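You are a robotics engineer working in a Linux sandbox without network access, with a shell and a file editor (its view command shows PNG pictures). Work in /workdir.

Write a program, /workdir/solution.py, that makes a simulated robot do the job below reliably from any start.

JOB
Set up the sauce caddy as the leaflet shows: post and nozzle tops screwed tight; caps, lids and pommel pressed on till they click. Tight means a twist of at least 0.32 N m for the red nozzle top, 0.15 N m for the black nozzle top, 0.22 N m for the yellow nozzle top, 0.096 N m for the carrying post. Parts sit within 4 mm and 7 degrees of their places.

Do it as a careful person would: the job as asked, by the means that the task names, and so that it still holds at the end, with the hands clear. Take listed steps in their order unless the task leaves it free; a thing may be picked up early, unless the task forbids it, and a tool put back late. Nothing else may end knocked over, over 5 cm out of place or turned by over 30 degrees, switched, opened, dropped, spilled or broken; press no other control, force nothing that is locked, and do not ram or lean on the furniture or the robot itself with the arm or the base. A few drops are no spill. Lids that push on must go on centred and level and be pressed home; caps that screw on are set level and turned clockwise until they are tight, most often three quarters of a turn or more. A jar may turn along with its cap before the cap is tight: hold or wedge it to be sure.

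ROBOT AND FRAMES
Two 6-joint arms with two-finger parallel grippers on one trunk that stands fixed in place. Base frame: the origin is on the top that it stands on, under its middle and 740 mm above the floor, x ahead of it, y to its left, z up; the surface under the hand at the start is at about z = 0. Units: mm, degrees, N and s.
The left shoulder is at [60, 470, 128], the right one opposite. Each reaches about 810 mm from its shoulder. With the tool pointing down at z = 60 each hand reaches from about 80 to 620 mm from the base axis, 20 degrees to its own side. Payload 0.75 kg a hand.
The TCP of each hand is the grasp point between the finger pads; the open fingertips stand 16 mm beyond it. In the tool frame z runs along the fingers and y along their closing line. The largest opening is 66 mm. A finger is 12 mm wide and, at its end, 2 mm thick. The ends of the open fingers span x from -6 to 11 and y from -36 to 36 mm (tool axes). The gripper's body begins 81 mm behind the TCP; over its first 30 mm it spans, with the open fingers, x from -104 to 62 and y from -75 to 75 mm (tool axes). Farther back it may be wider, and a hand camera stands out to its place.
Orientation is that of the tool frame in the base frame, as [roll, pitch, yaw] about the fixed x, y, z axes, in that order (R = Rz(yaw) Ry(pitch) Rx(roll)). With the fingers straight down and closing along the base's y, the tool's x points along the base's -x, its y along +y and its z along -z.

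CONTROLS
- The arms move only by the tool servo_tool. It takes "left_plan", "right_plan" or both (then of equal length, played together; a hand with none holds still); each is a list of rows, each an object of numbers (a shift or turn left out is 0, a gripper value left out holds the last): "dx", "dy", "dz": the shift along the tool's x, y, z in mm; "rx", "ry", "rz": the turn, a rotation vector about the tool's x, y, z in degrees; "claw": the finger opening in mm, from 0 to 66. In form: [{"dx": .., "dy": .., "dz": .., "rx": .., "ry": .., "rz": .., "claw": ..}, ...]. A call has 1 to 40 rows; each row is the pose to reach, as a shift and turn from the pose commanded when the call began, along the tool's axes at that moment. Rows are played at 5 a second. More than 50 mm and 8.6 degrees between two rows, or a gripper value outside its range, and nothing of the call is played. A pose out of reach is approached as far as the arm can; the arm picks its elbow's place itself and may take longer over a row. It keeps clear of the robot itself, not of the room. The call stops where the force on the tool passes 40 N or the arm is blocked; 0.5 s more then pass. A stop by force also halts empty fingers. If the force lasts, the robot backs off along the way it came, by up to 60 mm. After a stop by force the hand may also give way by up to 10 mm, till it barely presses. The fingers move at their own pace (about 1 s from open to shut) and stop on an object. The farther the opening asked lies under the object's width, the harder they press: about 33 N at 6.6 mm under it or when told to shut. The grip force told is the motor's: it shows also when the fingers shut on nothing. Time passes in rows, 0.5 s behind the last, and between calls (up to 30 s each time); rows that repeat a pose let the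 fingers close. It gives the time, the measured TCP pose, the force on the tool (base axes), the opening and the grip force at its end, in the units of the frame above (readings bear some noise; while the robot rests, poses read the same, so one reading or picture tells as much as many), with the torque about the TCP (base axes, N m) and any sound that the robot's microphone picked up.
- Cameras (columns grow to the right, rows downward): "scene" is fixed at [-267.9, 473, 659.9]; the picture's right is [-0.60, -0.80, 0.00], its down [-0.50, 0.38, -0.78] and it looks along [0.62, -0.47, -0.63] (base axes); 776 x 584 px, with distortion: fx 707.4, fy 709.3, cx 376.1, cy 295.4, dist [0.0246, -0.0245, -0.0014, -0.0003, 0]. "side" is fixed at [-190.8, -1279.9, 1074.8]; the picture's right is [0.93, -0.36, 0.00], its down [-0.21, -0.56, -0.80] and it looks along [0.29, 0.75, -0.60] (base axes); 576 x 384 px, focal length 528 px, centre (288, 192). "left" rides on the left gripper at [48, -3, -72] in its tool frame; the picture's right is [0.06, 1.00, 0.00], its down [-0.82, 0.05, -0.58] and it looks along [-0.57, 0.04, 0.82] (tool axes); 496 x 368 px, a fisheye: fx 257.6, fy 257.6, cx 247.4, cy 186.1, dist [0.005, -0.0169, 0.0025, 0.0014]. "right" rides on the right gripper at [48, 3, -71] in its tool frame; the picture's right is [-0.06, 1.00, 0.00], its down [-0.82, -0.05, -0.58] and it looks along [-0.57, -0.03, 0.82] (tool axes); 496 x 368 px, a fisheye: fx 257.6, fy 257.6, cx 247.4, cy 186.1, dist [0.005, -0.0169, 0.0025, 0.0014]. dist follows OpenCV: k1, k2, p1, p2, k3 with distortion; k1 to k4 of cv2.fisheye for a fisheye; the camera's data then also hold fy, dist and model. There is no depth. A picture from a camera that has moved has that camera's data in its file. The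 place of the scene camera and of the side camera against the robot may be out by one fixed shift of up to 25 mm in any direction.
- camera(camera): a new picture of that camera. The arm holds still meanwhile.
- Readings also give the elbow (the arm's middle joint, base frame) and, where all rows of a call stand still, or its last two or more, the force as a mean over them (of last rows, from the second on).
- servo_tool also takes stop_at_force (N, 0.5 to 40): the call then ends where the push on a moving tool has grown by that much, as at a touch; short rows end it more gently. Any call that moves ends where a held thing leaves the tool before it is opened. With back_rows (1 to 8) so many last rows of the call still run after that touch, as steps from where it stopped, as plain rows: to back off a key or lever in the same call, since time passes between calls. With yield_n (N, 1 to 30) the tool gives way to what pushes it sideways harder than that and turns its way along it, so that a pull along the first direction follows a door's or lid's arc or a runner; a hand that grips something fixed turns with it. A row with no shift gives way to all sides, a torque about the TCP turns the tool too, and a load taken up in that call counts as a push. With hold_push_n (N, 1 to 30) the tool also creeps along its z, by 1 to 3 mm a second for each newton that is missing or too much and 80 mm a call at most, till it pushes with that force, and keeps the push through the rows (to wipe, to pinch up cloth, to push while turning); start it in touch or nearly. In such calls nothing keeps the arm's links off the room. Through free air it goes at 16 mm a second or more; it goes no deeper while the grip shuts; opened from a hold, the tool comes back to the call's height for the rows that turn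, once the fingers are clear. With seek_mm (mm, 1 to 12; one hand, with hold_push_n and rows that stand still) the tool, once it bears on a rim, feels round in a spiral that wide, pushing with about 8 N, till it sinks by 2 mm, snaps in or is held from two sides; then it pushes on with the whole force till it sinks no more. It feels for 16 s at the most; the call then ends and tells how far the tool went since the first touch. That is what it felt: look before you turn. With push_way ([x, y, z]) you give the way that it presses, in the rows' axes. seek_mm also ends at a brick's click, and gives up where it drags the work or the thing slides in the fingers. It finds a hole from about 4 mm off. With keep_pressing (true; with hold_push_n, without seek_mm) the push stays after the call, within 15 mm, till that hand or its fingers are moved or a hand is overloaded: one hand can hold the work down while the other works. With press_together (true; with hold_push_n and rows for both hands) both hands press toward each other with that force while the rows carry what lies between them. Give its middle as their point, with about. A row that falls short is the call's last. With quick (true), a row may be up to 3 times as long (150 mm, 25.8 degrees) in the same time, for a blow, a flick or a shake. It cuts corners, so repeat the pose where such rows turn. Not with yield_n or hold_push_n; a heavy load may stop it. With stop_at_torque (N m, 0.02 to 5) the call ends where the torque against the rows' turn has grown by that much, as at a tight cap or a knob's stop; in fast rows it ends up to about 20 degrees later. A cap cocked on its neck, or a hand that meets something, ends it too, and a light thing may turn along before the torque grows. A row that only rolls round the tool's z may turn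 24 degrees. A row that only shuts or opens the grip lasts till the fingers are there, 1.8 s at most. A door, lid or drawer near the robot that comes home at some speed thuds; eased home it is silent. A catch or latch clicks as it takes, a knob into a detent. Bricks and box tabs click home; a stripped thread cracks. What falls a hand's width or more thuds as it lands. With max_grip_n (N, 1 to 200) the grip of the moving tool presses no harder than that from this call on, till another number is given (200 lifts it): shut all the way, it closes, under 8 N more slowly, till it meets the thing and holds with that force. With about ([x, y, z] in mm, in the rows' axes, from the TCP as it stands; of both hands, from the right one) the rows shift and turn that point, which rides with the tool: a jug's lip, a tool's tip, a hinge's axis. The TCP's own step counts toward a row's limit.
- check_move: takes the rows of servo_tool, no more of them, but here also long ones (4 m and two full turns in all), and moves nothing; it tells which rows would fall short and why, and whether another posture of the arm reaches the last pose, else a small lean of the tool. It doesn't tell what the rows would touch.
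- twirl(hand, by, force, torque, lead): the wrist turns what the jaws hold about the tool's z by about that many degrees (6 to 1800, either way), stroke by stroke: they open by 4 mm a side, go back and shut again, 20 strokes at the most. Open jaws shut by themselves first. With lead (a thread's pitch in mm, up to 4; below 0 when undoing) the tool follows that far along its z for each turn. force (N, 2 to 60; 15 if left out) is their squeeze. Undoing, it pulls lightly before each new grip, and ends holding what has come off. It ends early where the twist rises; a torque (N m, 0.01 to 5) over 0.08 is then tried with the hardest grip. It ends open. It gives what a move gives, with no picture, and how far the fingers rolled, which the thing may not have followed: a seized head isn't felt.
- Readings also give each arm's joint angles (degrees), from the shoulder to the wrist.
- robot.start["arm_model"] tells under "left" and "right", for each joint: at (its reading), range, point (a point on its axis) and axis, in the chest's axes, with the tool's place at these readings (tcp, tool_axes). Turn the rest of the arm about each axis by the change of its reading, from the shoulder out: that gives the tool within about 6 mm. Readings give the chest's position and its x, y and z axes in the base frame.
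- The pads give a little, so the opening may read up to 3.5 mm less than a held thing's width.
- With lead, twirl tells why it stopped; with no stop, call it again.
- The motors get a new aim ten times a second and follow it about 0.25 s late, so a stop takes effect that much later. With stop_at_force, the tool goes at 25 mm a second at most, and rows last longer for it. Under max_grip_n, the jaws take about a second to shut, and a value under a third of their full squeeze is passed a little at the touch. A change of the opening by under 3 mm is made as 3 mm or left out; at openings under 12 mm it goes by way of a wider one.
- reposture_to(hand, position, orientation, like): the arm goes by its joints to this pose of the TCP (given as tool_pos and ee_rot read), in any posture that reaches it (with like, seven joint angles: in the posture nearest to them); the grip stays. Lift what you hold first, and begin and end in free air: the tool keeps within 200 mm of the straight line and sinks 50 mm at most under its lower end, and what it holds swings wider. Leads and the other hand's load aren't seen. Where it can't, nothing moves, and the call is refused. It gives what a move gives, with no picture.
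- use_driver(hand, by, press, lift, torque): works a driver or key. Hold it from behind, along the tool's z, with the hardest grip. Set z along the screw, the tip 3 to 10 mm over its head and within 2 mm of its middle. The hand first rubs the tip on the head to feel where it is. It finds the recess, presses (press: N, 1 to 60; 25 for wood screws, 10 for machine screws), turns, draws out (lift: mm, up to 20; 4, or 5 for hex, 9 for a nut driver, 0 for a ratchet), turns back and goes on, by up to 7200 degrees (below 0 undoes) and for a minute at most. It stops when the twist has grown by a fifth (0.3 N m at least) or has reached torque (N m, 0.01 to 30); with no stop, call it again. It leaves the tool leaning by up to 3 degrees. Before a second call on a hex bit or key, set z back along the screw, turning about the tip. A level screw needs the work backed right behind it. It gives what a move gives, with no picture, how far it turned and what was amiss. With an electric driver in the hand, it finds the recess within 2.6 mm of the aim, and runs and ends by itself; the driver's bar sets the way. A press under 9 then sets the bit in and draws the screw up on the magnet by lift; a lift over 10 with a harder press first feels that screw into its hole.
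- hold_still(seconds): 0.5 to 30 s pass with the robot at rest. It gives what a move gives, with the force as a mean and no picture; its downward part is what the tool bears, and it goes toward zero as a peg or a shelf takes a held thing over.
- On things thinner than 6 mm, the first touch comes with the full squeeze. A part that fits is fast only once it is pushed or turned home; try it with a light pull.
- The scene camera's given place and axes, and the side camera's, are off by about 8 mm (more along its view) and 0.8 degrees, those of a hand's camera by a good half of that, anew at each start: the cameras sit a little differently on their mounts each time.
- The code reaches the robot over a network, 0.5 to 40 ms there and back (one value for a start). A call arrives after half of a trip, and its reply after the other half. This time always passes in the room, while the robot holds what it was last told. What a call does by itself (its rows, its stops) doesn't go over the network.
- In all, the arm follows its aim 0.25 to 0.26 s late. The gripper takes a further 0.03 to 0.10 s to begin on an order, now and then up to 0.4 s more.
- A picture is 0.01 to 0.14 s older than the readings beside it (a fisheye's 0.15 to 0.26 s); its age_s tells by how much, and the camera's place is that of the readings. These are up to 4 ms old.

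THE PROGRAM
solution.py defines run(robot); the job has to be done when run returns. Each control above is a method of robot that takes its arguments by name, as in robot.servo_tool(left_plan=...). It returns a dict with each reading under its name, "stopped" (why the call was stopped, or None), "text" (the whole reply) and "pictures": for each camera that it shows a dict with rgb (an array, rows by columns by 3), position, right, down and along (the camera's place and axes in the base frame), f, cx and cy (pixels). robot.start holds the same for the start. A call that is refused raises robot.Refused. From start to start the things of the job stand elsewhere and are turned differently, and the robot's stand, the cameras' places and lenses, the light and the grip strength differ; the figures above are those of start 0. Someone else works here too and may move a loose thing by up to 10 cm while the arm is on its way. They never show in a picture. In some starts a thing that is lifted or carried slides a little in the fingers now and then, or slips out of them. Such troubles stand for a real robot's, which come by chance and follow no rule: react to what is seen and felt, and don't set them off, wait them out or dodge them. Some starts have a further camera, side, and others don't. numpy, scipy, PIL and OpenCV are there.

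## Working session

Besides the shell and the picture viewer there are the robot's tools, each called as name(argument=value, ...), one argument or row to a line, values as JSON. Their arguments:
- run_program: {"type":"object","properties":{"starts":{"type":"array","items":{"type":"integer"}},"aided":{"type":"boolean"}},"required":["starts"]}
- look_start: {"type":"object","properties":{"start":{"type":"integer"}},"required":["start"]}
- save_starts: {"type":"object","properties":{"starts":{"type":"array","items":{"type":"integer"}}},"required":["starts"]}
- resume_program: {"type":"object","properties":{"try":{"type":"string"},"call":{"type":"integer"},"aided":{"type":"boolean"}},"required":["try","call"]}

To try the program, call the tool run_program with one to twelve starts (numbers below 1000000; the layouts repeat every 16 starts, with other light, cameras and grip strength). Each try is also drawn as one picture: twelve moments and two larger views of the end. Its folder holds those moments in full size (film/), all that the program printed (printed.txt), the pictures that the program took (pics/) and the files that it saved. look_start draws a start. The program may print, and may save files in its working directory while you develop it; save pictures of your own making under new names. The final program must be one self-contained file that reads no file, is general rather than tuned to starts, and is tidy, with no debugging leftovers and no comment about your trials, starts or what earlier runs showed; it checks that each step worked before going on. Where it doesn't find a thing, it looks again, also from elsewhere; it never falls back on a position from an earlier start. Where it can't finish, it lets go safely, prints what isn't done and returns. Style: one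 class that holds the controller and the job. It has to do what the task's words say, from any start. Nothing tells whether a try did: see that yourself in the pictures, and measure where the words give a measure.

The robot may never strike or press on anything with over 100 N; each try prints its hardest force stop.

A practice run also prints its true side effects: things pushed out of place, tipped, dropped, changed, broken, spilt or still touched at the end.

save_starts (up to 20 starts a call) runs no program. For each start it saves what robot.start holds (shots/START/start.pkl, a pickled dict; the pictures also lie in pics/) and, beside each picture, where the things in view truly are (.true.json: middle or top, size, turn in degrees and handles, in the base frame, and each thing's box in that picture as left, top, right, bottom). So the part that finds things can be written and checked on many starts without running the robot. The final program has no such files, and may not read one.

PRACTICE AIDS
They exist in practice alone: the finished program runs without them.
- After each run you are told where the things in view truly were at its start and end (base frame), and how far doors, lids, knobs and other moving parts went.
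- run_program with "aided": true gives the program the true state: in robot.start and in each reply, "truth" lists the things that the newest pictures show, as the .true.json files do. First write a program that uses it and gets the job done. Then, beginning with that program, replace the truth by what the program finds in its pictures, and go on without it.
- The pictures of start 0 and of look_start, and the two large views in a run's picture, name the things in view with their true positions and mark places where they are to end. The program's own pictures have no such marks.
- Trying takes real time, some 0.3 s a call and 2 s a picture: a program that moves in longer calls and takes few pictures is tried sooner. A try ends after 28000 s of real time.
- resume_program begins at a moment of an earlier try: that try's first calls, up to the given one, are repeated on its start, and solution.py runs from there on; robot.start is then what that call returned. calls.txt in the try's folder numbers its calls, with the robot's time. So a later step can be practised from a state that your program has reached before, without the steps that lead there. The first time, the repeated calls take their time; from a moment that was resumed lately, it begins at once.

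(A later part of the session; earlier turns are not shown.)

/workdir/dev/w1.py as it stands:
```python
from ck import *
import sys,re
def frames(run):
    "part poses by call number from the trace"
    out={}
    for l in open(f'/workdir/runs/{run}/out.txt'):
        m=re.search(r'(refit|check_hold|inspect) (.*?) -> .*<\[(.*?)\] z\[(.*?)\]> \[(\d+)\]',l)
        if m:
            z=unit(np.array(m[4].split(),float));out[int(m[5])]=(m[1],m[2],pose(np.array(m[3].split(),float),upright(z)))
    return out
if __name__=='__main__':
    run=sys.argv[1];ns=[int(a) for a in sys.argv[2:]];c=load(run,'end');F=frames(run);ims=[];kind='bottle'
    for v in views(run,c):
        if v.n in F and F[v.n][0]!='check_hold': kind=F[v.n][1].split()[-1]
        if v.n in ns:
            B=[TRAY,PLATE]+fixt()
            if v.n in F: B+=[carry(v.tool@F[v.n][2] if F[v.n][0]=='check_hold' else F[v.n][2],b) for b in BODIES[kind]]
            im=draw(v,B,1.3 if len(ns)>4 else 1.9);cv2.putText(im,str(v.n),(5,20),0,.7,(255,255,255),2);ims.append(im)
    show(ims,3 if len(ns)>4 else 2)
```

run_program(
  starts=[0,2,5,7,11,12],
)

```text
start 0: the program ran to its end; ended at 262 s after 182 calls; force stops 0; side effects: none; picture: runs/026_start0/film.png
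truly, at the start (base frame, mm): red squeeze bottle middle [328.0, 292.0, 66.0], turned -123.0 degrees; black squeeze bottle middle [392.0, 144.0, 66.0], turned 97.0 degrees; yellow squeeze bottle middle [133.0, 331.0, 57.0], turned -159.0 degrees; green relish pot middle [407.0, -275.0, 31.0], turned -90.0 degrees; relish spoon middle [427.0, 60.0, 60.0], turned -90.0 degrees; orange relish pot middle [212.0, -292.0, 31.0], turned -44.0 degrees; relish spoon middle [427.0, 10.0, 60.0], turned -90.0 degrees; blue relish pot middle [341.0, -260.0, 31.0], turned -5.0 degrees; relish spoon middle [427.0, -40.0, 60.0], turned -90.0 degrees; red nozzle top middle [407.0, 218.0, 31.0], turned -90.0 degrees; red tip cap middle [154.0, 141.0, 7.0], turned 59.0 degrees; black nozzle top middle [205.0, 224.0, 31.0], turned 33.0 degrees; black tip cap middle [398.0, 368.0, 7.0], turned -128.0 degrees; yellow nozzle top middle [317.0, 218.0, 31.0], turned -90.0 degrees; yellow tip cap middle [362.0, 375.0, 7.0], turned 38.0 degrees; green pot lid middle [219.0, -373.0, 15.0], turned -177.0 degrees
truly, at the end (base frame, mm): red squeeze bottle middle [326.0, 65.0, 72.0], turned -154.0 degrees; black squeeze bottle middle [327.0, -16.0, 72.0], turned 126.0 degrees; yellow squeeze bottle middle [326.0, -95.0, 72.0], turned 157.0 degrees; green relish pot middle [407.0, -275.0, 31.0], turned -90.0 degrees; relish spoon middle [427.0, 60.0, 60.0], turned -90.0 degrees; orange relish pot middle [212.0, -292.0, 31.0], turned -44.0 degrees; relish spoon middle [427.0, 10.0, 60.0], turned -90.0 degrees; blue relish pot middle [341.0, -260.0, 31.0], turned -5.0 degrees; relish spoon middle [427.0, -40.0, 60.0], turned -90.0 degrees; red nozzle top middle [407.0, 218.0, 31.0], turned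 -90.0 degrees; red tip cap middle [154.0, 141.0, 7.0], turned 59.0 degrees; black nozzle top middle [205.0, 224.0, 31.0], turned 33.0 degrees; yellow nozzle top middle [317.0, 218.0, 31.0], turned -90.0 degrees; yellow tip cap middle [362.0, 375.0, 7.0], turned 38.0 degrees; green pot lid middle [219.0, -373.0, 15.0], turned -177.0 degrees; orange pot lid middle [299.0, -381.0, 15.0], turned -82.0 degrees

start 2: the program ran to its end; ended at 260 s after 179 calls; force stops 0; side effects: none; picture: runs/026_start2/film.png
truly, at the start (base frame, mm): red squeeze bottle middle [317.0, 295.0, 66.0], turned -90.0 degrees; black squeeze bottle middle [407.0, 295.0, 66.0], turned -90.0 degrees; yellow squeeze bottle middle [227.0, 295.0, 66.0], turned -90.0 degrees; green relish pot middle [407.0, -275.0, 31.0], turned -90.0 degrees; relish spoon middle [427.0, 60.0, 60.0], turned -90.0 degrees; orange relish pot middle [206.0, -275.0, 31.0], turned -29.0 degrees; relish spoon middle [427.0, 10.0, 60.0], turned -90.0 degrees; blue relish pot middle [307.0, -279.0, 31.0], turned 85.0 degrees; relish spoon middle [427.0, -40.0, 60.0], turned -90.0 degrees; red nozzle top middle [471.0, 391.0, 22.0], turned -168.0 degrees; red tip cap middle [135.0, 124.0, 7.0], turned -67.0 degrees; black nozzle top middle [17.0, 196.0, 22.0], turned 119.0 degrees; black tip cap middle [337.0, 237.0, 16.0], turned -51.0 degrees; yellow nozzle top middle [391.0, 146.0, 31.0], turned -31.0 degrees; yellow tip cap middle [355.0, 365.0, 7.0], turned 19.0 degrees; green pot lid middle [269.0, -470.0, 6.0], turned -6.0 degrees
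truly, at the end (base frame, mm): red squeeze bottle middle [327.0, 66.0, 72.0], turned -120.0 degrees; black squeeze bottle middle [329.0, -15.0, 72.0], turned -180.0 degrees; yellow squeeze bottle middle [327.0, -94.0, 72.0], turned -150.0 degrees; green relish pot middle [407.0, -275.0, 31.0], turned -90.0 degrees; relish spoon middle [427.0, 60.0, 60.0], turned -90.0 degrees; orange relish pot middle [206.0, -275.0, 31.0], turned -29.0 degrees; relish spoon middle [427.0, 10.0, 60.0], turned -90.0 degrees; blue relish pot middle [307.0, -279.0, 31.0], turned 85.0 degrees; relish spoon middle [427.0, -40.0, 60.0], turned -90.0 degrees; red nozzle top middle [471.0, 391.0, 22.0], turned -168.0 degrees; red tip cap middle [135.0, 124.0, 7.0], turned -67.0 degrees; black nozzle top middle [17.0, 196.0, 22.0], turned 119.0 degrees; black tip cap middle [335.0, 236.0, 16.0], turned -139.0 degrees; yellow nozzle top middle [391.0, 146.0, 31.0], turned -31.0 degrees; yellow tip cap middle [355.0, 365.0, 7.0], turned 19.0 degrees; green pot lid middle [269.0, -470.0, 6.0], turned -6.0 degrees

start 5: the program ran to its end; ended at 274 s after 188 calls; force stops 0; side effects: none; picture: runs/026_start5/film.png
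truly, at the start (base frame, mm): red squeeze bottle middle [466.0, 82.0, 66.0], turned 5.0 degrees; black squeeze bottle middle [437.0, 213.0, 66.0], turned 178.0 degrees; yellow squeeze bottle middle [148.0, 287.0, 57.0], turned 16.0 degrees; green relish pot middle [457.0, -325.0, 31.0], turned -90.0 degrees; relish spoon middle [477.0, 10.0, 60.0], turned -90.0 degrees; orange relish pot middle [277.0, -325.0, 31.0], turned -90.0 degrees; relish spoon middle [477.0, -40.0, 60.0], turned -90.0 degrees; blue relish pot middle [367.0, -325.0, 31.0], turned -90.0 degrees; relish spoon middle [477.0, -90.0, 60.0], turned -90.0 degrees; red nozzle top middle [422.0, 148.0, 31.0], turned -90.0 degrees; red tip cap middle [207.0, 126.0, 7.0], turned 1.0 degrees; black nozzle top middle [277.0, 168.0, 31.0], turned -90.0 degrees; black tip cap middle [373.0, 327.0, 7.0], turned -118.0 degrees; yellow nozzle top middle [367.0, 168.0, 31.0], turned -90.0 degrees; yellow tip cap middle [489.0, 145.0, 16.0], turned 84.0 degrees; green pot lid middle [277.0, -425.0, 15.0], turned -90.0 degrees
truly, at the end (base frame, mm): red squeeze bottle middle [377.0, 14.0, 72.0], turned -10.0 degrees; black squeeze bottle middle [376.0, -65.0, 72.0], turned 148.0 degrees; yellow squeeze bottle middle [378.0, -144.0, 72.0], turned -29.0 degrees; green relish pot middle [457.0, -325.0, 31.0], turned -90.0 degrees; relish spoon middle [477.0, 10.0, 60.0], turned -90.0 degrees; orange relish pot middle [277.0, -325.0, 31.0], turned -90.0 degrees; relish spoon middle [477.0, -40.0, 60.0], turned -90.0 degrees; blue relish pot middle [367.0, -325.0, 31.0], turned -90.0 degrees; relish spoon middle [477.0, -90.0, 60.0], turned -90.0 degrees; red nozzle top middle [422.0, 148.0, 31.0], turned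 -90.0 degrees; red tip cap middle [207.0, 126.0, 7.0], turned 1.0 degrees; black nozzle top middle [277.0, 168.0, 31.0], turned -90.0 degrees; black tip cap middle [373.0, 327.0, 7.0], turned -118.0 degrees; yellow nozzle top middle [367.0, 168.0, 31.0], turned -90.0 degrees; yellow tip cap middle [487.0, 145.0, 16.0], turned 173.0 degrees; green pot lid middle [277.0, -425.0, 15.0], turned -90.0 degrees

start 7: the program ran to its end; ended at 274 s after 199 calls; force stops 0; side effects: none; picture: runs/026_start7/film.png
truly, at the start (base frame, mm): red squeeze bottle middle [291.0, 338.0, 66.0], turned -91.0 degrees; black squeeze bottle middle [425.0, 443.0, 57.0], turned -120.0 degrees; yellow squeeze bottle middle [78.0, 249.0, 57.0], turned 150.0 degrees; green relish pot middle [357.0, -225.0, 31.0], turned -90.0 degrees; relish spoon middle [377.0, 110.0, 60.0], turned -90.0 degrees; orange relish pot middle [164.0, -204.0, 31.0], turned -143.0 degrees; relish spoon middle [377.0, 60.0, 60.0], turned -90.0 degrees; blue relish pot middle [267.0, -225.0, 31.0], turned -90.0 degrees; relish spoon middle [377.0, 10.0, 60.0], turned -90.0 degrees; red nozzle top middle [330.0, 221.0, 31.0], turned 174.0 degrees; red tip cap middle [115.0, 153.0, 9.0], turned -133.0 degrees; black nozzle top middle [182.0, 422.0, 22.0], turned -93.0 degrees; black tip cap middle [290.0, 289.0, 16.0], turned 125.0 degrees; yellow nozzle top middle [364.0, 327.0, 31.0], turned -114.0 degrees; yellow tip cap middle [404.0, 375.0, 16.0], turned 152.0 degrees; green pot lid middle [-36.0, -303.0, 6.0], turned -173.0 degrees
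truly, at the end (base frame, mm): red squeeze bottle middle [277.0, 113.0, 72.0], turned -120.0 degrees; black squeeze bottle middle [277.0, 36.0, 72.0], turned 180.0 degrees; yellow squeeze bottle middle [277.0, -46.0, 72.0], turned 135.0 degrees; green relish pot middle [357.0, -225.0, 31.0], turned -90.0 degrees; relish spoon middle [377.0, 110.0, 60.0], turned -90.0 degrees; orange relish pot middle [164.0, -204.0, 31.0], turned -143.0 degrees; relish spoon middle [377.0, 60.0, 60.0], turned -90.0 degrees; blue relish pot middle [267.0, -225.0, 31.0], turned -90.0 degrees; relish spoon middle [377.0, 10.0, 60.0], turned -90.0 degrees; red nozzle top middle [330.0, 221.0, 31.0], turned 174.0 degrees; red tip cap middle [115.0, 153.0, 9.0], turned -133.0 degrees; black nozzle top middle [182.0, 422.0, 22.0], turned -93.0 degrees; black tip cap middle [290.0, 289.0, 16.0], turned 125.0 degrees; yellow nozzle top middle [364.0, 327.0, 31.0], turned -114.0 degrees; yellow tip cap middle [404.0, 375.0, 16.0], turned 152.0 degrees; green pot lid middle [-36.0, -303.0, 6.0], turned -173.0 degrees

start 11: the program ran to its end; ended at 162 s after 100 calls; force stops 0; side effects: none; picture: runs/026_start11/film.png
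truly, at the start (base frame, mm): red squeeze bottle middle [368.0, 385.0, 66.0], turned -143.0 degrees; black squeeze bottle middle [471.0, 478.0, 57.0], turned 119.0 degrees; yellow squeeze bottle middle [100.0, 318.0, 57.0], turned 86.0 degrees; green relish pot middle [412.0, -148.0, 31.0], turned -79.0 degrees; relish spoon middle [427.0, 160.0, 60.0], turned -90.0 degrees; orange relish pot middle [227.0, -175.0, 31.0], turned -90.0 degrees; relish spoon middle [427.0, 110.0, 60.0], turned -90.0 degrees; blue relish pot middle [317.0, -175.0, 31.0], turned -90.0 degrees; relish spoon middle [427.0, 60.0, 60.0], turned -90.0 degrees; red nozzle top middle [407.0, 318.0, 31.0], turned -90.0 degrees; red tip cap middle [206.0, 271.0, 16.0], turned 56.0 degrees; black nozzle top middle [256.0, 393.0, 31.0], turned -68.0 degrees; black tip cap middle [433.0, 379.0, 16.0], turned -70.0 degrees; yellow nozzle top middle [317.0, 318.0, 31.0], turned -90.0 degrees; yellow tip cap middle [333.0, 249.0, 16.0], turned -164.0 degrees; green pot lid middle [45.0, -314.0, 6.0], turned -86.0 degrees
truly, at the end (base frame, mm): red squeeze bottle middle [368.0, 385.0, 66.0], turned -143.0 degrees; black squeeze bottle middle [471.0, 478.0, 57.0], turned 119.0 degrees; yellow squeeze bottle middle [100.0, 318.0, 57.0], turned 86.0 degrees; green relish pot middle [412.0, -148.0, 31.0], turned -79.0 degrees; relish spoon middle [427.0, 160.0, 60.0], turned -90.0 degrees; orange relish pot middle [227.0, -175.0, 31.0], turned -90.0 degrees; relish spoon middle [427.0, 110.0, 60.0], turned -90.0 degrees; blue relish pot middle [317.0, -175.0, 31.0], turned -90.0 degrees; relish spoon middle [427.0, 60.0, 60.0], turned -90.0 degrees; red nozzle top middle [407.0, 318.0, 31.0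], turned -90.0 degrees; red tip cap middle [204.0, 272.0, 16.0], turned 144.0 degrees; black nozzle top middle [256.0, 393.0, 31.0], turned -68.0 degrees; black tip cap middle [431.0, 378.0, 16.0], turned -158.0 degrees; yellow nozzle top middle [317.0, 318.0, 31.0], turned -90.0 degrees; yellow tip cap middle [333.0, 251.0, 16.0], turned 107.0 degrees; green pot lid middle [45.0, -314.0, 6.0], turned -86.0 degrees

start 12: the program ran to its end; ended at 174 s after 118 calls; force stops 0; side effects: none; picture: runs/026_start12/film.png
truly, at the start (base frame, mm): red squeeze bottle middle [520.0, 445.0, 57.0], turned -170.0 degrees; black squeeze bottle middle [436.0, 441.0, 57.0], turned 146.0 degrees; yellow squeeze bottle middle [165.0, 248.0, 57.0], turned -111.0 degrees; green relish pot middle [457.0, -225.0, 31.0], turned -90.0 degrees; relish spoon middle [477.0, 110.0, 60.0], turned -90.0 degrees; orange relish pot middle [277.0, -225.0, 31.0], turned -90.0 degrees; relish spoon middle [477.0, 60.0, 60.0], turned -90.0 degrees; blue relish pot middle [367.0, -225.0, 31.0], turned -90.0 degrees; relish spoon middle [477.0, 10.0, 60.0], turned -90.0 degrees; red nozzle top middle [371.0, 324.0, 31.0], turned 96.0 degrees; red tip cap middle [203.0, 192.0, 7.0], turned 80.0 degrees; black nozzle top middle [167.0, 357.0, 22.0], turned -174.0 degrees; black tip cap middle [410.0, 190.0, 16.0], turned 5.0 degrees; yellow nozzle top middle [390.0, 264.0, 31.0], turned -3.0 degrees; yellow tip cap middle [365.0, 424.0, 7.0], turned 75.0 degrees; green pot lid middle [122.0, -330.0, 6.0], turned 32.0 degrees
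truly, at the end (base frame, mm): red squeeze bottle middle [520.0, 445.0, 57.0], turned -170.0 degrees; black squeeze bottle middle [436.0, 441.0, 57.0], turned 146.0 degrees; yellow squeeze bottle middle [165.0, 248.0, 57.0], turned -111.0 degrees; green relish pot middle [457.0, -225.0, 31.0], turned -90.0 degrees; relish spoon middle [477.0, 110.0, 60.0], turned -90.0 degrees; orange relish pot middle [277.0, -225.0, 31.0], turned -90.0 degrees; relish spoon middle [477.0, 60.0, 60.0], turned -90.0 degrees; blue relish pot middle [367.0, -225.0, 31.0], turned -90.0 degrees; relish spoon middle [477.0, 10.0, 60.0], turned -90.0 degrees; red nozzle top middle [371.0, 324.0, 31.0], turned 96.0 degrees; red tip cap middle [203.0, 192.0, 7.0], turned 80.0 degrees; black nozzle top middle [167.0, 357.0, 22.0], turned -174.0 degrees; black tip cap middle [410.0, 188.0, 16.0], turned -85.0 degrees; yellow nozzle top middle [390.0, 264.0, 31.0], turned -3.0 degrees; yellow tip cap middle [365.0, 424.0, 7.0], turned 75.0 degrees; green pot lid middle [122.0, -330.0, 6.0], turned 32.0 degrees
```

```bash
cd /workdir; cat runs/026_start0/out.txt | cut -c1-220; for s in 11 12; do echo == $s; cat runs/026_start$s/out.txt | cut -c1-220 | tail -42; done
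```

```text
MARK survey call 28 t=45.7
{'red bottle': np.float64(0.9), 'yellow bottle': np.float64(0.94), 'black bottle': np.float64(0.81), 'green pot': np.float64(0.82), 'orange pot': np.float64(0.93), 'blue pot': np.float64(0.86), 'green lid': np.float64(0.
  >take post right <[  0.4  -0.4 118.5] z[  0.    0.  -57.3]> [28] t=45.7
    refit post -> 0.64 <[150.2 -53.9   9. ] z[ 0.1 -0.  57.3]> [30]
    settle right -> [ 0.8 -1.3 -5.7]  [30]
    settle right -> [-0.2  0.4  1.8]  [32]
    refit post -> 0.71 <[149.5 -55.2   9.1] z[ 0.7  0.2 57.3]> [33]
    settle right -> [-0.3  0.7  0.4]  [34]
  take post -> None <[149.5 -55.2   9.1] z[ 0.7  0.2 57.3]> [36]
fetch post -> (right,<[-0.  0. 15.] z[ 0.   0.  57.3]>)  [36]
>lower right <[-0.  0. 15.] z[ 0.   0.  57.3]> 14 9 2.50 [36] t=57.6
  check_hold right -> 0.58 <[ -1.3   0.5 118. ] z[  0.3  -0.2 -57.3]> [38]
  settle right -> [-0.5 -0.5 -1.1]  [41]
  check_hold right -> 0.62 <[ -1.5  -1.7 118.3] z[  0.2   0.5 -57.3]> [44]
  settle right -> [-0.1 -0.5  0.4]  [46]
lower right -> <[ -0.7   1.2 133.3] z[  0.1   0.5 -57.3]>  [47]
>wind right post 112 15 0.10 9 [50] t=71.8
  settle right -> [-0.2 -0.3  0.2]  [57]
  settle right -> [-0.6  0.5  0.3]  [63]
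  settle right -> [ 0.2  0.5 -0.8]  [70]
  settle right -> [-0.6 -0.3 -1.2]  [75]
  settle right -> [0.8 0.8 1.2]  [84]
  settle right -> [-0.5 -0.6 -1.2]  [91]
   [93 servo_tool] stopped in row 3 (right hand): the torque grew by the amount asked; the commanded pose is now the measured one
wind right -> 1463.55  [93]
  settle right -> [ 0.3  0.6 -0.5]  [99]
   twists [ 0. 20. 20.]
tighten right -> True  [103]
MARK post call 105 t=163.8
>stand_in_ring yellow bottle [ 50. -40.  15.] 28 [105] t=163.8
    hand_over yellow bottle -> {cost=2.45 hand=left grip=<[ 0.3 -0.4 86.5] z[ -0.    0.  -57.3]> lean=0 goal=<[-149.5  128.8    0. ] z[ 0.   0.  57.3]>}  [105]
      >take yellow bottle left <[ 0.3 -0.4 86.5] z[ -0.    0.  -57.3]> [105] t=163.8
        refit yellow bottle -> 0.97 <[-144.9  386.2    0.2] z[ 0.  -0.  57.3]> [108]
        settle left -> [ 2.2 -0.6  0.9]  [108]
        settle left -> [-1.2  0.1  0.1]  [109]
        refit yellow bottle -> 0.95 <[-145.1  386.9   -0.3] z[ 0.   0.  57.3]> [110]
        settle left -> [ 0.1  0.7 -0.5]  [111]
      take yellow bottle -> None <[-145.1  386.9   -0.3] z[ 0.   0.  57.3]> [113]
      check_hold left -> 0.92 <[-1.5 -0.3 83.2] z[  0.4   0.3 -57.3]> [115]
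      refit yellow bottle -> 0.84 <[-147.5  127.2    0.1] z[ 0.  -0.  57.3]> [119]
    shift yellow bottle -> None  [119]
    >take yellow bottle right <[ 0.4  0.3 86.5] z[  0.   -0.  -57.3]> [119] t=186.8
      refit yellow bottle -> 0.84 <[-147.2  128.1    0.2] z[ 0.   0.  57.3]> [122]
      settle right -> [ 2.5 -0.  -0. ]  [123]
      settle right -> [-0.3 -1.2 -2.6]  [126]
      refit yellow bottle -> 0.55 <[-147.9  128.     0.2] z[ 0.  -0.  57.3]> [127]
      settle right -> [-0.2 -0.6 -1.7]  [130]
    take yellow bottle -> None <[-147.9  128.     0.2] z[ 0.  -0.  57.3]> [132]
  fetch yellow bottle -> (right,<[ 50. -40.  15.] z[-0.  -0.  57.3]>)  [132]
  >lower right <[ 50. -40.  15.] z[-0.  -0.  57.3]> 28 23 2.00 [132] t=203.1
    check_hold right -> 0.95 <[-0.6 -0.3 84.5] z[  0.4   0.1 -57.3]> [134]
    settle right -> [ 0.9 -0.3  0.6]  [140]
  lower right -> <[ 50.  -39.9  99.5] z[ -0.4   0.1 -57.3]>  [141]
  refit yellow bottle -> 0.78 <[ 49.2 -39.9  15.1] z[-0.  -0.  57.3]> [145]
stand_in_ring yellow bottle -> None  [145]
MARK yellow call 145 t=220.4
>stand_in_ring black bottle [50. 40. 15.] 28 [145] t=220.4
    >take black bottle left <[ 0.4  0.4 86.5] z[ -0.    0.  -57.3]> [145] t=220.4
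      refit black bottle -> 0.76 <[114.8 198.6   8.9] z[-0.  -0.  57.3]> [148]
      settle left -> [ 0.4  2.5 -0.2]  [148]
      settle left -> [-0.3 -1.2  0.7]  [149]
      refit black bottle -> 0.53 <[112.9 198.1   9. ] z[-0.  -0.  57.3]> [150]
      settle left -> [0.4 0.4 0.1]  [152]
    take black bottle -> None <[112.9 198.1   9. ] z[-0.  -0.  57.3]> [154]
  fetch black bottle -> (left,<[50. 40. 15.] z[-0.  -0.  57.3]>)  [154]
  >lower left <[50. 40. 15.] z[-0.  -0.  57.3]> 28 23 2.00 [154] t=232.2
    check_hold left -> 0.80 <[-1.  -0.3 86.7] z[  0.2   0.2 -57.3]> [156]
    settle left -> [-0.6 -0.2  0.6]  [159]
  lower left -> <[ 49.9  39.3 101.7] z[ -0.2  -0.2 -57.3]>  [160]
  refit black bottle -> 0.77 <[50.8 38.1 15. ] z[-0.  -0.  57.3]> [164]
stand_in_ring black bottle -> None  [164]
MARK black call 164 t=242.1
>stand_in_ring red bottle [ 50. 120.  15.] 28 [164] t=242.1
    >take red bottle left <[ 0.3  0.4 86.5] z[ -0.   -0.  -57.3]> [164] t=242.1
      refit red bottle -> 0.92 <[ 50.7 346.9   9.1] z[ 0.   0.  57.3]> [166]
      settle left -> [ 1.1 -0.6  0.8]  [166]
      settle left -> [1.1 0.2 0. ]  [167]
      refit red bottle -> 0.94 <[ 50.7 346.7   8.3] z[-0.  -0.  57.3]> [168]
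      settle left -> [-0.5 -1.3  0.8]  [171]
    take red bottle -> None <[ 50.7 346.7   8.3] z[-0.  -0.  57.3]> [173]
  fetch red bottle -> (left,<[ 50. 120.  15.] z[-0.  -0.  57.3]>)  [173]
  >lower left <[ 50. 120.  15.] z[-0.  -0.  57.3]> 28 23 2.00 [173] t=252.2
    check_hold left -> 0.96 <[-1.1  0.  85.6] z[  0.1  -0.  -57.3]> [175]
    settle left -> [ 0.1 -0.1 -0.5]  [177]
  lower left -> <[ 49.2 119.6 100.6] z[ -0.1  -0.1 -57.3]>  [178]
  refit red bottle -> 0.74 <[ 48.9 120.3  15.1] z[-0.  -0.  57.3]> [182]
stand_in_ring red bottle -> None  [182]
MARK red call 182 t=261.8
MARK end call 182 t=261.8
== 11
MARK survey call 28 t=45.2
{'red bottle': np.float64(0.8), 'yellow bottle': np.float64(0.93), 'black bottle': np.float64(0.96), 'green pot': np.float64(0.86), 'orange pot': np.float64(0.96), 'blue pot': np.float64(0.9), 'green lid': np.float64(0.7
  >take post right <[ -0.8  -1.5 118.4] z[  6.   10.3 -56. ]> [28] t=45.2
    refit post -> 0.64 <[151.2 -53.8   8.8] z[ 0.   0.1 57.3]> [30]
    settle right -> [-0.6 -0.8 -0.4]  [31]
    settle right -> [-0.5  1.2 -1.3]  [32]
    refit post -> 0.54 <[151.2 -52.2   8.7] z[-0.2 -0.3 57.3]> [33]
    settle right -> [-0.7  0.6 -1.4]  [33]
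  take post -> None <[151.2 -52.2   8.7] z[-0.2 -0.3 57.3]> [35]
fetch post -> (right,<[ 0.  0. 15.] z[-0.   0.  57.3]>)  [35]
>lower right <[ 0.  0. 15.] z[-0.   0.  57.3]> 14 9 2.50 [35] t=55.8
  check_hold right -> 0.85 <[ 25.5  -0.4 111.2] z[-11.7   0.1 -56.1]> [37]
  settle right -> [-0.3 -0.5 -1. ]  [38]
lower right -> <[  0.4   2.2 129.1] z[  2.9  11.3 -56.1]>  [39]
>wind right post 112 15 0.10 9 [42] t=63.7
  settle right -> [0.9 0.5 0.7]  [49]
  settle right -> [-0.2 -0.5  1. ]  [54]
  settle right -> [ 0.  -0.4  2. ]  [63]
  settle right -> [ 0.5  0.1 -0.1]  [69]
  settle right -> [ 0.4  1.7 -1.1]  [78]
  settle right -> [ 0.8 -0.9 -2.4]  [87]
   [89 servo_tool] stopped in row 17 (right hand): the torque grew by the amount asked; the commanded pose is now the measured one
wind right -> 1626.15  [89]
  settle right -> [-0.1 -0.4 -1.2]  [93]
   twists [ 0. 20. 17. 20. 25.]
tighten right -> True  [99]
Traceback (most recent call last):
  File "/workdir/dev/harness.py", line 29, in guard
    try: f()
         ~^^
  File "solution.py", line 8, in f
    c.mount_post();mark(c,'post')
    ~~~~~~~~~~~~^^
  File "/workdir/src/f_steps.py", line 83, in mount_post
    self.slide(hand, raised(self.tool(hand), 70))
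    ~~~~~~~~~~^^^^^^^^^^^^^^^^^^^^^^^^^^^^^^^^^^^
  File "/workdir/src/d_move.py", line 283, in slide
    raise Trouble('a pose is out of reach')
d_move.Trouble: a pose is out of reach
MARK end call 100 t=161.6
== 12
MARK survey call 28 t=47.4
{'red bottle': np.float64(0.93), 'yellow bottle': np.float64(0.93), 'black bottle': np.float64(0.97), 'green pot': np.float64(0.8), 'orange pot': np.float64(0.84), 'blue pot': np.float64(0.84), 'green lid': np.float64(0.
  >take post right <[ -1.2  -1.2 118.4] z[  8.4   8.4 -56. ]> [28] t=47.4
    refit post -> 0.70 <[150.4 -55.1   9.3] z[-0.1  0.2 57.3]> [30]
    settle right -> [ 0.8  0.6 -0.1]  [31]
    settle right -> [ 1.  -0.2 -1.6]  [32]
    refit post -> 0.44 <[150.7 -54.7   9.1] z[ 0.1  0.5 57.3]> [33]
    settle right -> [0.9 0.9 5.6]  [36]
  take post -> None <[150.7 -54.7   9.1] z[ 0.1  0.5 57.3]> [38]
fetch post -> (right,<[ 0.  0. 15.] z[-0.   0.  57.3]>)  [38]
>lower right <[ 0.  0. 15.] z[-0.   0.  57.3]> 14 9 2.50 [38] t=60.3
  check_hold right -> 0.72 <[ 28.8   1.1 119.8] z[-12.6  -0.5 -55.9]> [40]
  settle right -> [-1.4 -2.6 -1.9]  [46]
  check_hold right -> 0.75 <[ 29.2   1.3 119.3] z[-12.2  -0.6 -56. ]> [49]
  settle right -> [ 0.4 -0.1  0.3]  [51]
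lower right -> <[  1.6   2.8 137.8] z[  6.6  10.2 -56. ]>  [52]
>wind right post 112 15 0.10 9 [55] t=76.1
  settle right -> [ 0.3 -0.3 -0.1]  [61]
  settle right -> [-1.3 -0.3 -0.2]  [70]
  settle right -> [-0.3 -0.   0.8]  [78]
  settle right -> [-0.2  0.5 -0.9]  [87]
  settle right -> [ 0.1 -0.9 -1.9]  [96]
  settle right -> [0.2 0.4 0.7]  [105]
   [107 servo_tool] stopped in row 3 (right hand): the torque grew by the amount asked; the commanded pose is now the measured one
wind right -> 1467.48  [107]
  settle right -> [-1.3 -0.4 -2. ]  [113]
   twists [ 0. 20. 23.]
tighten right -> True  [117]
Traceback (most recent call last):
  File "/workdir/dev/harness.py", line 29, in guard
    try: f()
         ~^^
  File "solution.py", line 8, in f
    c.mount_post();mark(c,'post')
    ~~~~~~~~~~~~^^
  File "/workdir/src/f_steps.py", line 83, in mount_post
    self.slide(hand, raised(self.tool(hand), 70))
    ~~~~~~~~~~^^^^^^^^^^^^^^^^^^^^^^^^^^^^^^^^^^^
  File "/workdir/src/d_move.py", line 283, in slide
    raise Trouble('a pose is out of reach')
d_move.Trouble: a pose is out of reach
MARK end call 118 t=174.1
```

```bash
cd /workdir && grep -E "wind right|wind left|twists|lower .* ->|check_hold|refit.*bottle|Trouble" runs/026_start{2,5,7}/out.txt | cut -c14-150
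```

```text
t2/out.txt:  check_hold right -> 0.72 <[ -1.8   1.1 117. ] z[  0.6  -0.4 -57.3]> [38]
t2/out.txt:lower right -> <[ -0.7   0.1 132. ] z[ -0.7  -0.1 -57.3]>  [45]
t2/out.txt:>wind right post 112 15 0.10 9 [48] t=71.8
t2/out.txt:wind right -> 1549.65  [94]
t2/out.txt:   twists [ 0. 22. 20.]
t2/out.txt:        refit yellow bottle -> 0.95 <[-49.5 349.3   9.2] z[ 0.  -0.  57.3]> [108]
t2/out.txt:        refit yellow bottle -> 0.83 <[-50.1 349.7   8.6] z[ 0.   0.  57.3]> [110]
t2/out.txt:      check_hold left -> 0.97 <[ 0.6  0.5 85.1] z[  0.    0.  -57.3]> [116]
t2/out.txt:      refit yellow bottle -> 0.84 <[-140.6  111.8    0. ] z[-0.  -0.  57.3]> [120]
t2/out.txt:      refit yellow bottle -> 0.65 <[-141.6  111.6   -0.2] z[-0.  -0.  57.3]> [123]
t2/out.txt:      refit yellow bottle -> 0.63 <[-140.5  111.1   -0. ] z[-0.   0.  57.3]> [127]
t2/out.txt:    check_hold right -> 0.96 <[ 0.2 -0.3 88. ] z[  0.2   0.5 -57.3]> [133]
t2/out.txt:  lower right -> <[ 50.5 -40.4 103. ] z[ -0.2   0.5 -57.3]>  [138]
t2/out.txt:  refit yellow bottle -> 0.79 <[ 49.7 -39.   15.1] z[-0.  -0.  57.3]> [142]
t2/out.txt:      refit black bottle -> 0.76 <[130.2 350.2   9.1] z[-0.   0.  57.3]> [145]
t2/out.txt:      refit black bottle -> 0.53 <[132.  349.5   9.1] z[-0.   0.  57.3]> [148]
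t2/out.txt:    check_hold left -> 0.72 <[ 2.4  0.2 85.7] z[ -0.2   0.3 -57.3]> [153]
t2/out.txt:  lower left -> <[ 48.9  38.1 100.7] z[  0.2  -0.2 -57.3]>  [158]
t2/out.txt:  refit black bottle -> 0.76 <[51.4 40.8 15.1] z[ 0.   0.  57.3]> [162]
t2/out.txt:      refit red bottle -> 0.93 <[ 39.8 349.8   9.2] z[ 0.  -0.  57.3]> [164]
t2/out.txt:      refit red bottle -> 0.93 <[ 39.1 350.1   8.2] z[-0.   0.  57.3]> [167]
t2/out.txt:    check_hold left -> 0.96 <[-0.4  0.9 84.5] z[ -0.1  -0.1 -57.3]> [172]
t2/out.txt:  lower left -> <[ 49.2 119.8  99.5] z[ -0.   -0.1 -57.3]>  [175]
t2/out.txt:  refit red bottle -> 0.76 <[ 49.1 121.   15.2] z[-0.  -0.  57.3]> [179]
t5/out.txt:  check_hold right -> 0.43 <[  0.3   0.  120.5] z[  0.   -0.  -57.3]> [39]
t5/out.txt:lower right -> <[  0.3  -0.2 135.5] z[ -0.    0.  -57.3]>  [41]
t5/out.txt:>wind right post 112 15 0.10 9 [44] t=67.8
t5/out.txt:wind right -> 1506.20  [86]
t5/out.txt:   twists [ 0.  9. 17. 20. 22.]
t5/out.txt:        refit yellow bottle -> 0.96 <[-181.2  392.8   -0.3] z[-0.   0.  57.3]> [103]
t5/out.txt:        refit yellow bottle -> 0.74 <[-181.3  392.9   -0.1] z[-0.   0.  57.3]> [105]
t5/out.txt:      check_hold left -> 0.93 <[ 1.9  0.4 88. ] z[ -0.2  -0.1 -57.3]> [111]
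t5/out.txt:      refit yellow bottle -> 0.82 <[-157.4   84.6   -0.3] z[-0.   0.  57.3]> [115]
t5/out.txt:      refit yellow bottle -> 0.85 <[-156.7   85.3    0.2] z[-0.   0.  57.3]> [118]
t5/out.txt:      refit yellow bottle -> 0.60 <[-157.1   85.1   -0.1] z[ 0.   0.  57.3]> [121]
t5/out.txt:    check_hold right -> 0.93 <[ 0.1  0.5 85.1] z[  0.3  -0.2 -57.3]> [126]
t5/out.txt:  lower right -> <[ 50.6 -40.2 100.1] z[ -0.3  -0.2 -57.3]>  [133]
t5/out.txt:  refit yellow bottle -> 0.71 <[ 51.9 -38.7  15.2] z[-0.   0.  57.3]> [137]
t5/out.txt:      refit black bottle -> 0.80 <[109.3 318.2   9.3] z[-0.  -0.  57.3]> [140]
t5/out.txt:      refit black bottle -> 0.64 <[109.7 317.7   9.3] z[-0.  -0.  57.3]> [142]
t5/out.txt:    check_hold left -> 0.67 <[32.6  0.4 78. ] z[-23.1  -0.1 -52.4]> [146]
t5/out.txt:    check_hold left -> 0.59 <[32.6  0.4 78.1] z[-23.1  -0.1 -52.4]> [155]
t5/out.txt:  lower left -> <[49.3 41.5 99.6] z[  5.9 -22.3 -52.4]>  [162]
t5/out.txt:  refit black bottle -> 0.52 <[47.9 40.3 15. ] z[ 0.   0.  57.3]> [166]
t5/out.txt:      refit red bottle -> 0.94 <[139.  186.2   9.3] z[-0.  -0.  57.3]> [168]
t5/out.txt:      refit red bottle -> 0.80 <[138.7 186.9   8.7] z[-0.  -0.  57.3]> [170]
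t5/out.txt:    check_hold left -> 0.90 <[19.1  0.5 85.3] z[-12.7  -0.1 -55.9]> [177]
t5/out.txt:  lower left -> <[ 49.6 120.1 102.4] z[  3.2 -12.2 -55.9]>  [184]
t5/out.txt:  refit red bottle -> 0.73 <[ 49.8 118.2  15.1] z[-0.   0.  57.3]> [188]
t7/out.txt:  check_hold right -> 0.82 <[  0.5  -1.2 115.1] z[ -0.    0.5 -57.3]> [36]
t7/out.txt:lower right -> <[  0.4  -0.  130.1] z[  0.3   0.4 -57.3]>  [39]
t7/out.txt:>wind right post 112 15 0.10 9 [42] t=67.5
t7/out.txt:wind right -> 1515.16  [83]
t7/out.txt:   twists [ 0. 20. 23.]
t7/out.txt:      refit yellow bottle -> 0.93 <[-149.7  253.4    0.1] z[ 0.  -0.  57.3]> [98]
t7/out.txt:      refit yellow bottle -> 0.93 <[-149.6  252.3   -0.6] z[ 0.  -0.  57.3]> [100]
t7/out.txt:    check_hold left -> 0.85 <[-24.7  -0.1  83. ] z[ 17.8   0.1 -54.5]> [105]
t7/out.txt:    check_hold left -> 0.76 <[-21.3  -0.6  90.9] z[ 14.1   0.6 -55.5]> [112]
t7/out.txt:    check_hold left -> 0.94 <[-24.5  -0.2  89.3] z[ 16.2   0.3 -55. ]> [119]
t7/out.txt:    check_hold left -> 0.93 <[-26.   -0.2  88.5] z[ 17.2   0.3 -54.7]> [126]
t7/out.txt:    check_hold left -> 0.93 <[-27.4  -0.1  87.7] z[ 18.1   0.3 -54.4]> [134]
t7/out.txt:    check_hold left -> 0.93 <[-28.1   0.1  87.3] z[ 18.5   0.1 -54.2]> [140]
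t7/out.txt:    check_hold left -> 0.93 <[-28.    0.1  87.3] z[ 18.5   0.1 -54.2]> [149]
t7/out.txt:    check_hold left -> 0.92 <[-27.8   0.1  87.4] z[ 18.4   0.1 -54.3]> [154]
t7/out.txt:    check_hold left -> 0.92 <[-28.2   0.2  87.2] z[ 18.6   0.1 -54.2]> [158]
t7/out.txt:  lower left -> <[ 49.5 -41.6 106.6] z[-16.2  -9.2 -54.2]>  [160]
t7/out.txt:  refit yellow bottle -> 0.86 <[ 51.1 -40.8  15.2] z[ 0.  -0.  57.3]> [164]
t7/out.txt:      refit black bottle -> 0.96 <[199.4 448.4  -0.3] z[ 0.  -0.  57.3]> [166]
t7/out.txt:      refit black bottle -> 0.71 <[199.1 448.5  -0.1] z[ 0.   0.  57.3]> [168]
t7/out.txt:    check_hold left -> 0.68 <[ 2.1 -0.1 86.2] z[ -1.9   0.2 -57.3]> [173]
t7/out.txt:  lower left -> <[ 49.9  39.3 101.2] z[  0.3   1.8 -57.3]>  [178]
t7/out.txt:  refit black bottle -> 0.70 <[50.8 40.5 15. ] z[ 0.   0.  57.3]> [182]
t7/out.txt:      refit red bottle -> 0.94 <[ 64.4 343.2   9. ] z[ 0.  -0.  57.3]> [184]
t7/out.txt:      refit red bottle -> 0.58 <[ 64.4 340.1   8.9] z[ 0.  -0.  57.3]> [186]
t7/out.txt:    check_hold left -> 0.87 <[-4.1  0.9 86.2] z[  0.1  -0.4 -57.3]> [191]
t7/out.txt:  lower left -> <[ 47.4 116.9 101.2] z[  0.2  -0.3 -57.3]>  [195]
t7/out.txt:  refit red bottle -> 0.71 <[ 51.  118.8  15.1] z[ 0.   0.  57.3]> [199]
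```

View /workdir/runs/026_start0/film.png

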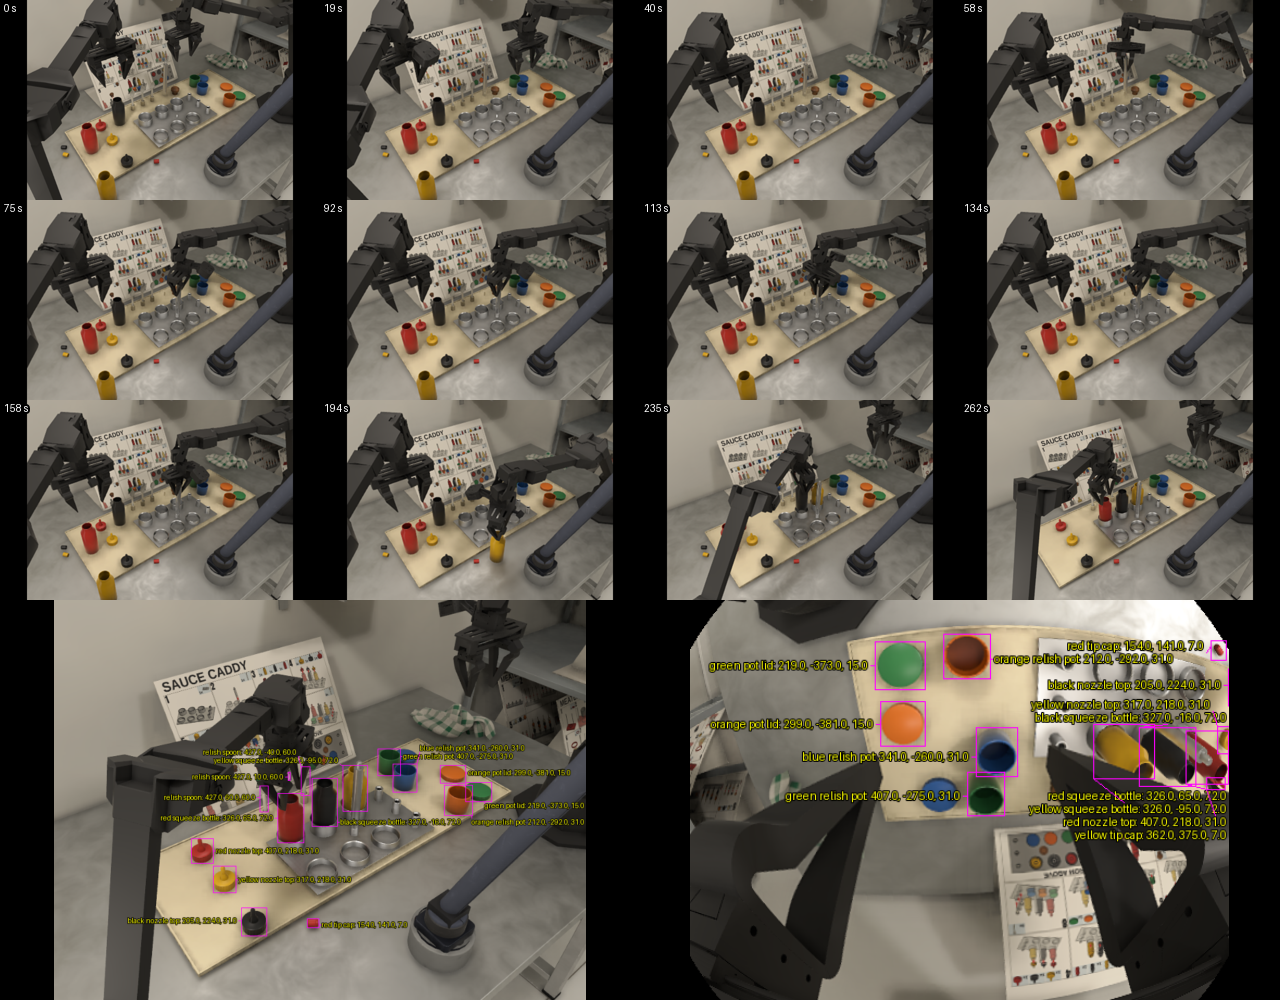

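```bash
cd /workdir && sed -n '/stand_in_ring yellow/,/MARK yellow/p' runs/026_start7/out.txt | cut -c1-200 | head -50; cd dev; sed -i "s/kind=F\[v.n\]\[1\].split()\[-1\]/kind=F[v.n][1].split()[-1]/" w1.py; python w1.py 026_start7 100 105 112 119 134 158
```

```text
>stand_in_ring yellow bottle [ 50. -40.  15.] 28 [95] t=162.5
    >take yellow bottle left <[ 3.3  3.3 85.4] z[-16.5 -16.5 -52.3]> [95] t=162.5
      refit yellow bottle -> 0.93 <[-149.7  253.4    0.1] z[ 0.  -0.  57.3]> [98]
      settle left -> [ 0.9  2.2 -0.1]  [98]
      settle left -> [ 0.2 -0.2 -0.2]  [99]
      refit yellow bottle -> 0.93 <[-149.6  252.3   -0.6] z[ 0.  -0.  57.3]> [100]
      settle left -> [-0.2 -0.5 -0.1]  [101]
    take yellow bottle -> None <[-149.6  252.3   -0.6] z[ 0.  -0.  57.3]> [103]
  fetch yellow bottle -> (left,<[ 50. -40.  15.] z[ 0.  -0.  57.3]>)  [103]
  >lower left <[ 50. -40.  15.] z[ 0.  -0.  57.3]> 28 23 2.00 [103] t=176.6
    check_hold left -> 0.85 <[-24.7  -0.1  83. ] z[ 17.8   0.1 -54.5]> [105]
    settle left -> [0.  0.2 0.3]  [109]
    check_hold left -> 0.76 <[-21.3  -0.6  90.9] z[ 14.1   0.6 -55.5]> [112]
    settle left -> [ 0.2 -0.3 -0.7]  [116]
    check_hold left -> 0.94 <[-24.5  -0.2  89.3] z[ 16.2   0.3 -55. ]> [119]
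    settle left -> [ 0.3  0.1 -0.4]  [123]
    check_hold left -> 0.93 <[-26.   -0.2  88.5] z[ 17.2   0.3 -54.7]> [126]
    settle left -> [-0.2 -0.4 -0.7]  [131]
    check_hold left -> 0.93 <[-27.4  -0.1  87.7] z[ 18.1   0.3 -54.4]> [134]
    settle left -> [-0.4 -0.1 -1.6]  [137]
    check_hold left -> 0.93 <[-28.1   0.1  87.3] z[ 18.5   0.1 -54.2]> [140]
    settle left -> [-0.6 -0.8  2.1]  [146]
    check_hold left -> 0.93 <[-28.    0.1  87.3] z[ 18.5   0.1 -54.2]> [149]
    settle left -> [0.1 0.4 0.7]  [151]
    check_hold left -> 0.92 <[-27.8   0.1  87.4] z[ 18.4   0.1 -54.3]> [154]
    settle left -> [ 0.5  0.6 -2.1]  [155]
    check_hold left -> 0.92 <[-28.2   0.2  87.2] z[ 18.6   0.1 -54.2]> [158]
    settle left -> [ 0.6 -0.3  0.7]  [159]
  lower left -> <[ 49.5 -41.6 106.6] z[-16.2  -9.2 -54.2]>  [160]
  refit yellow bottle -> 0.86 <[ 51.1 -40.8  15.2] z[ 0.  -0.  57.3]> [164]
stand_in_ring yellow bottle -> None  [164]
MARK yellow call 164 t=231.5
```

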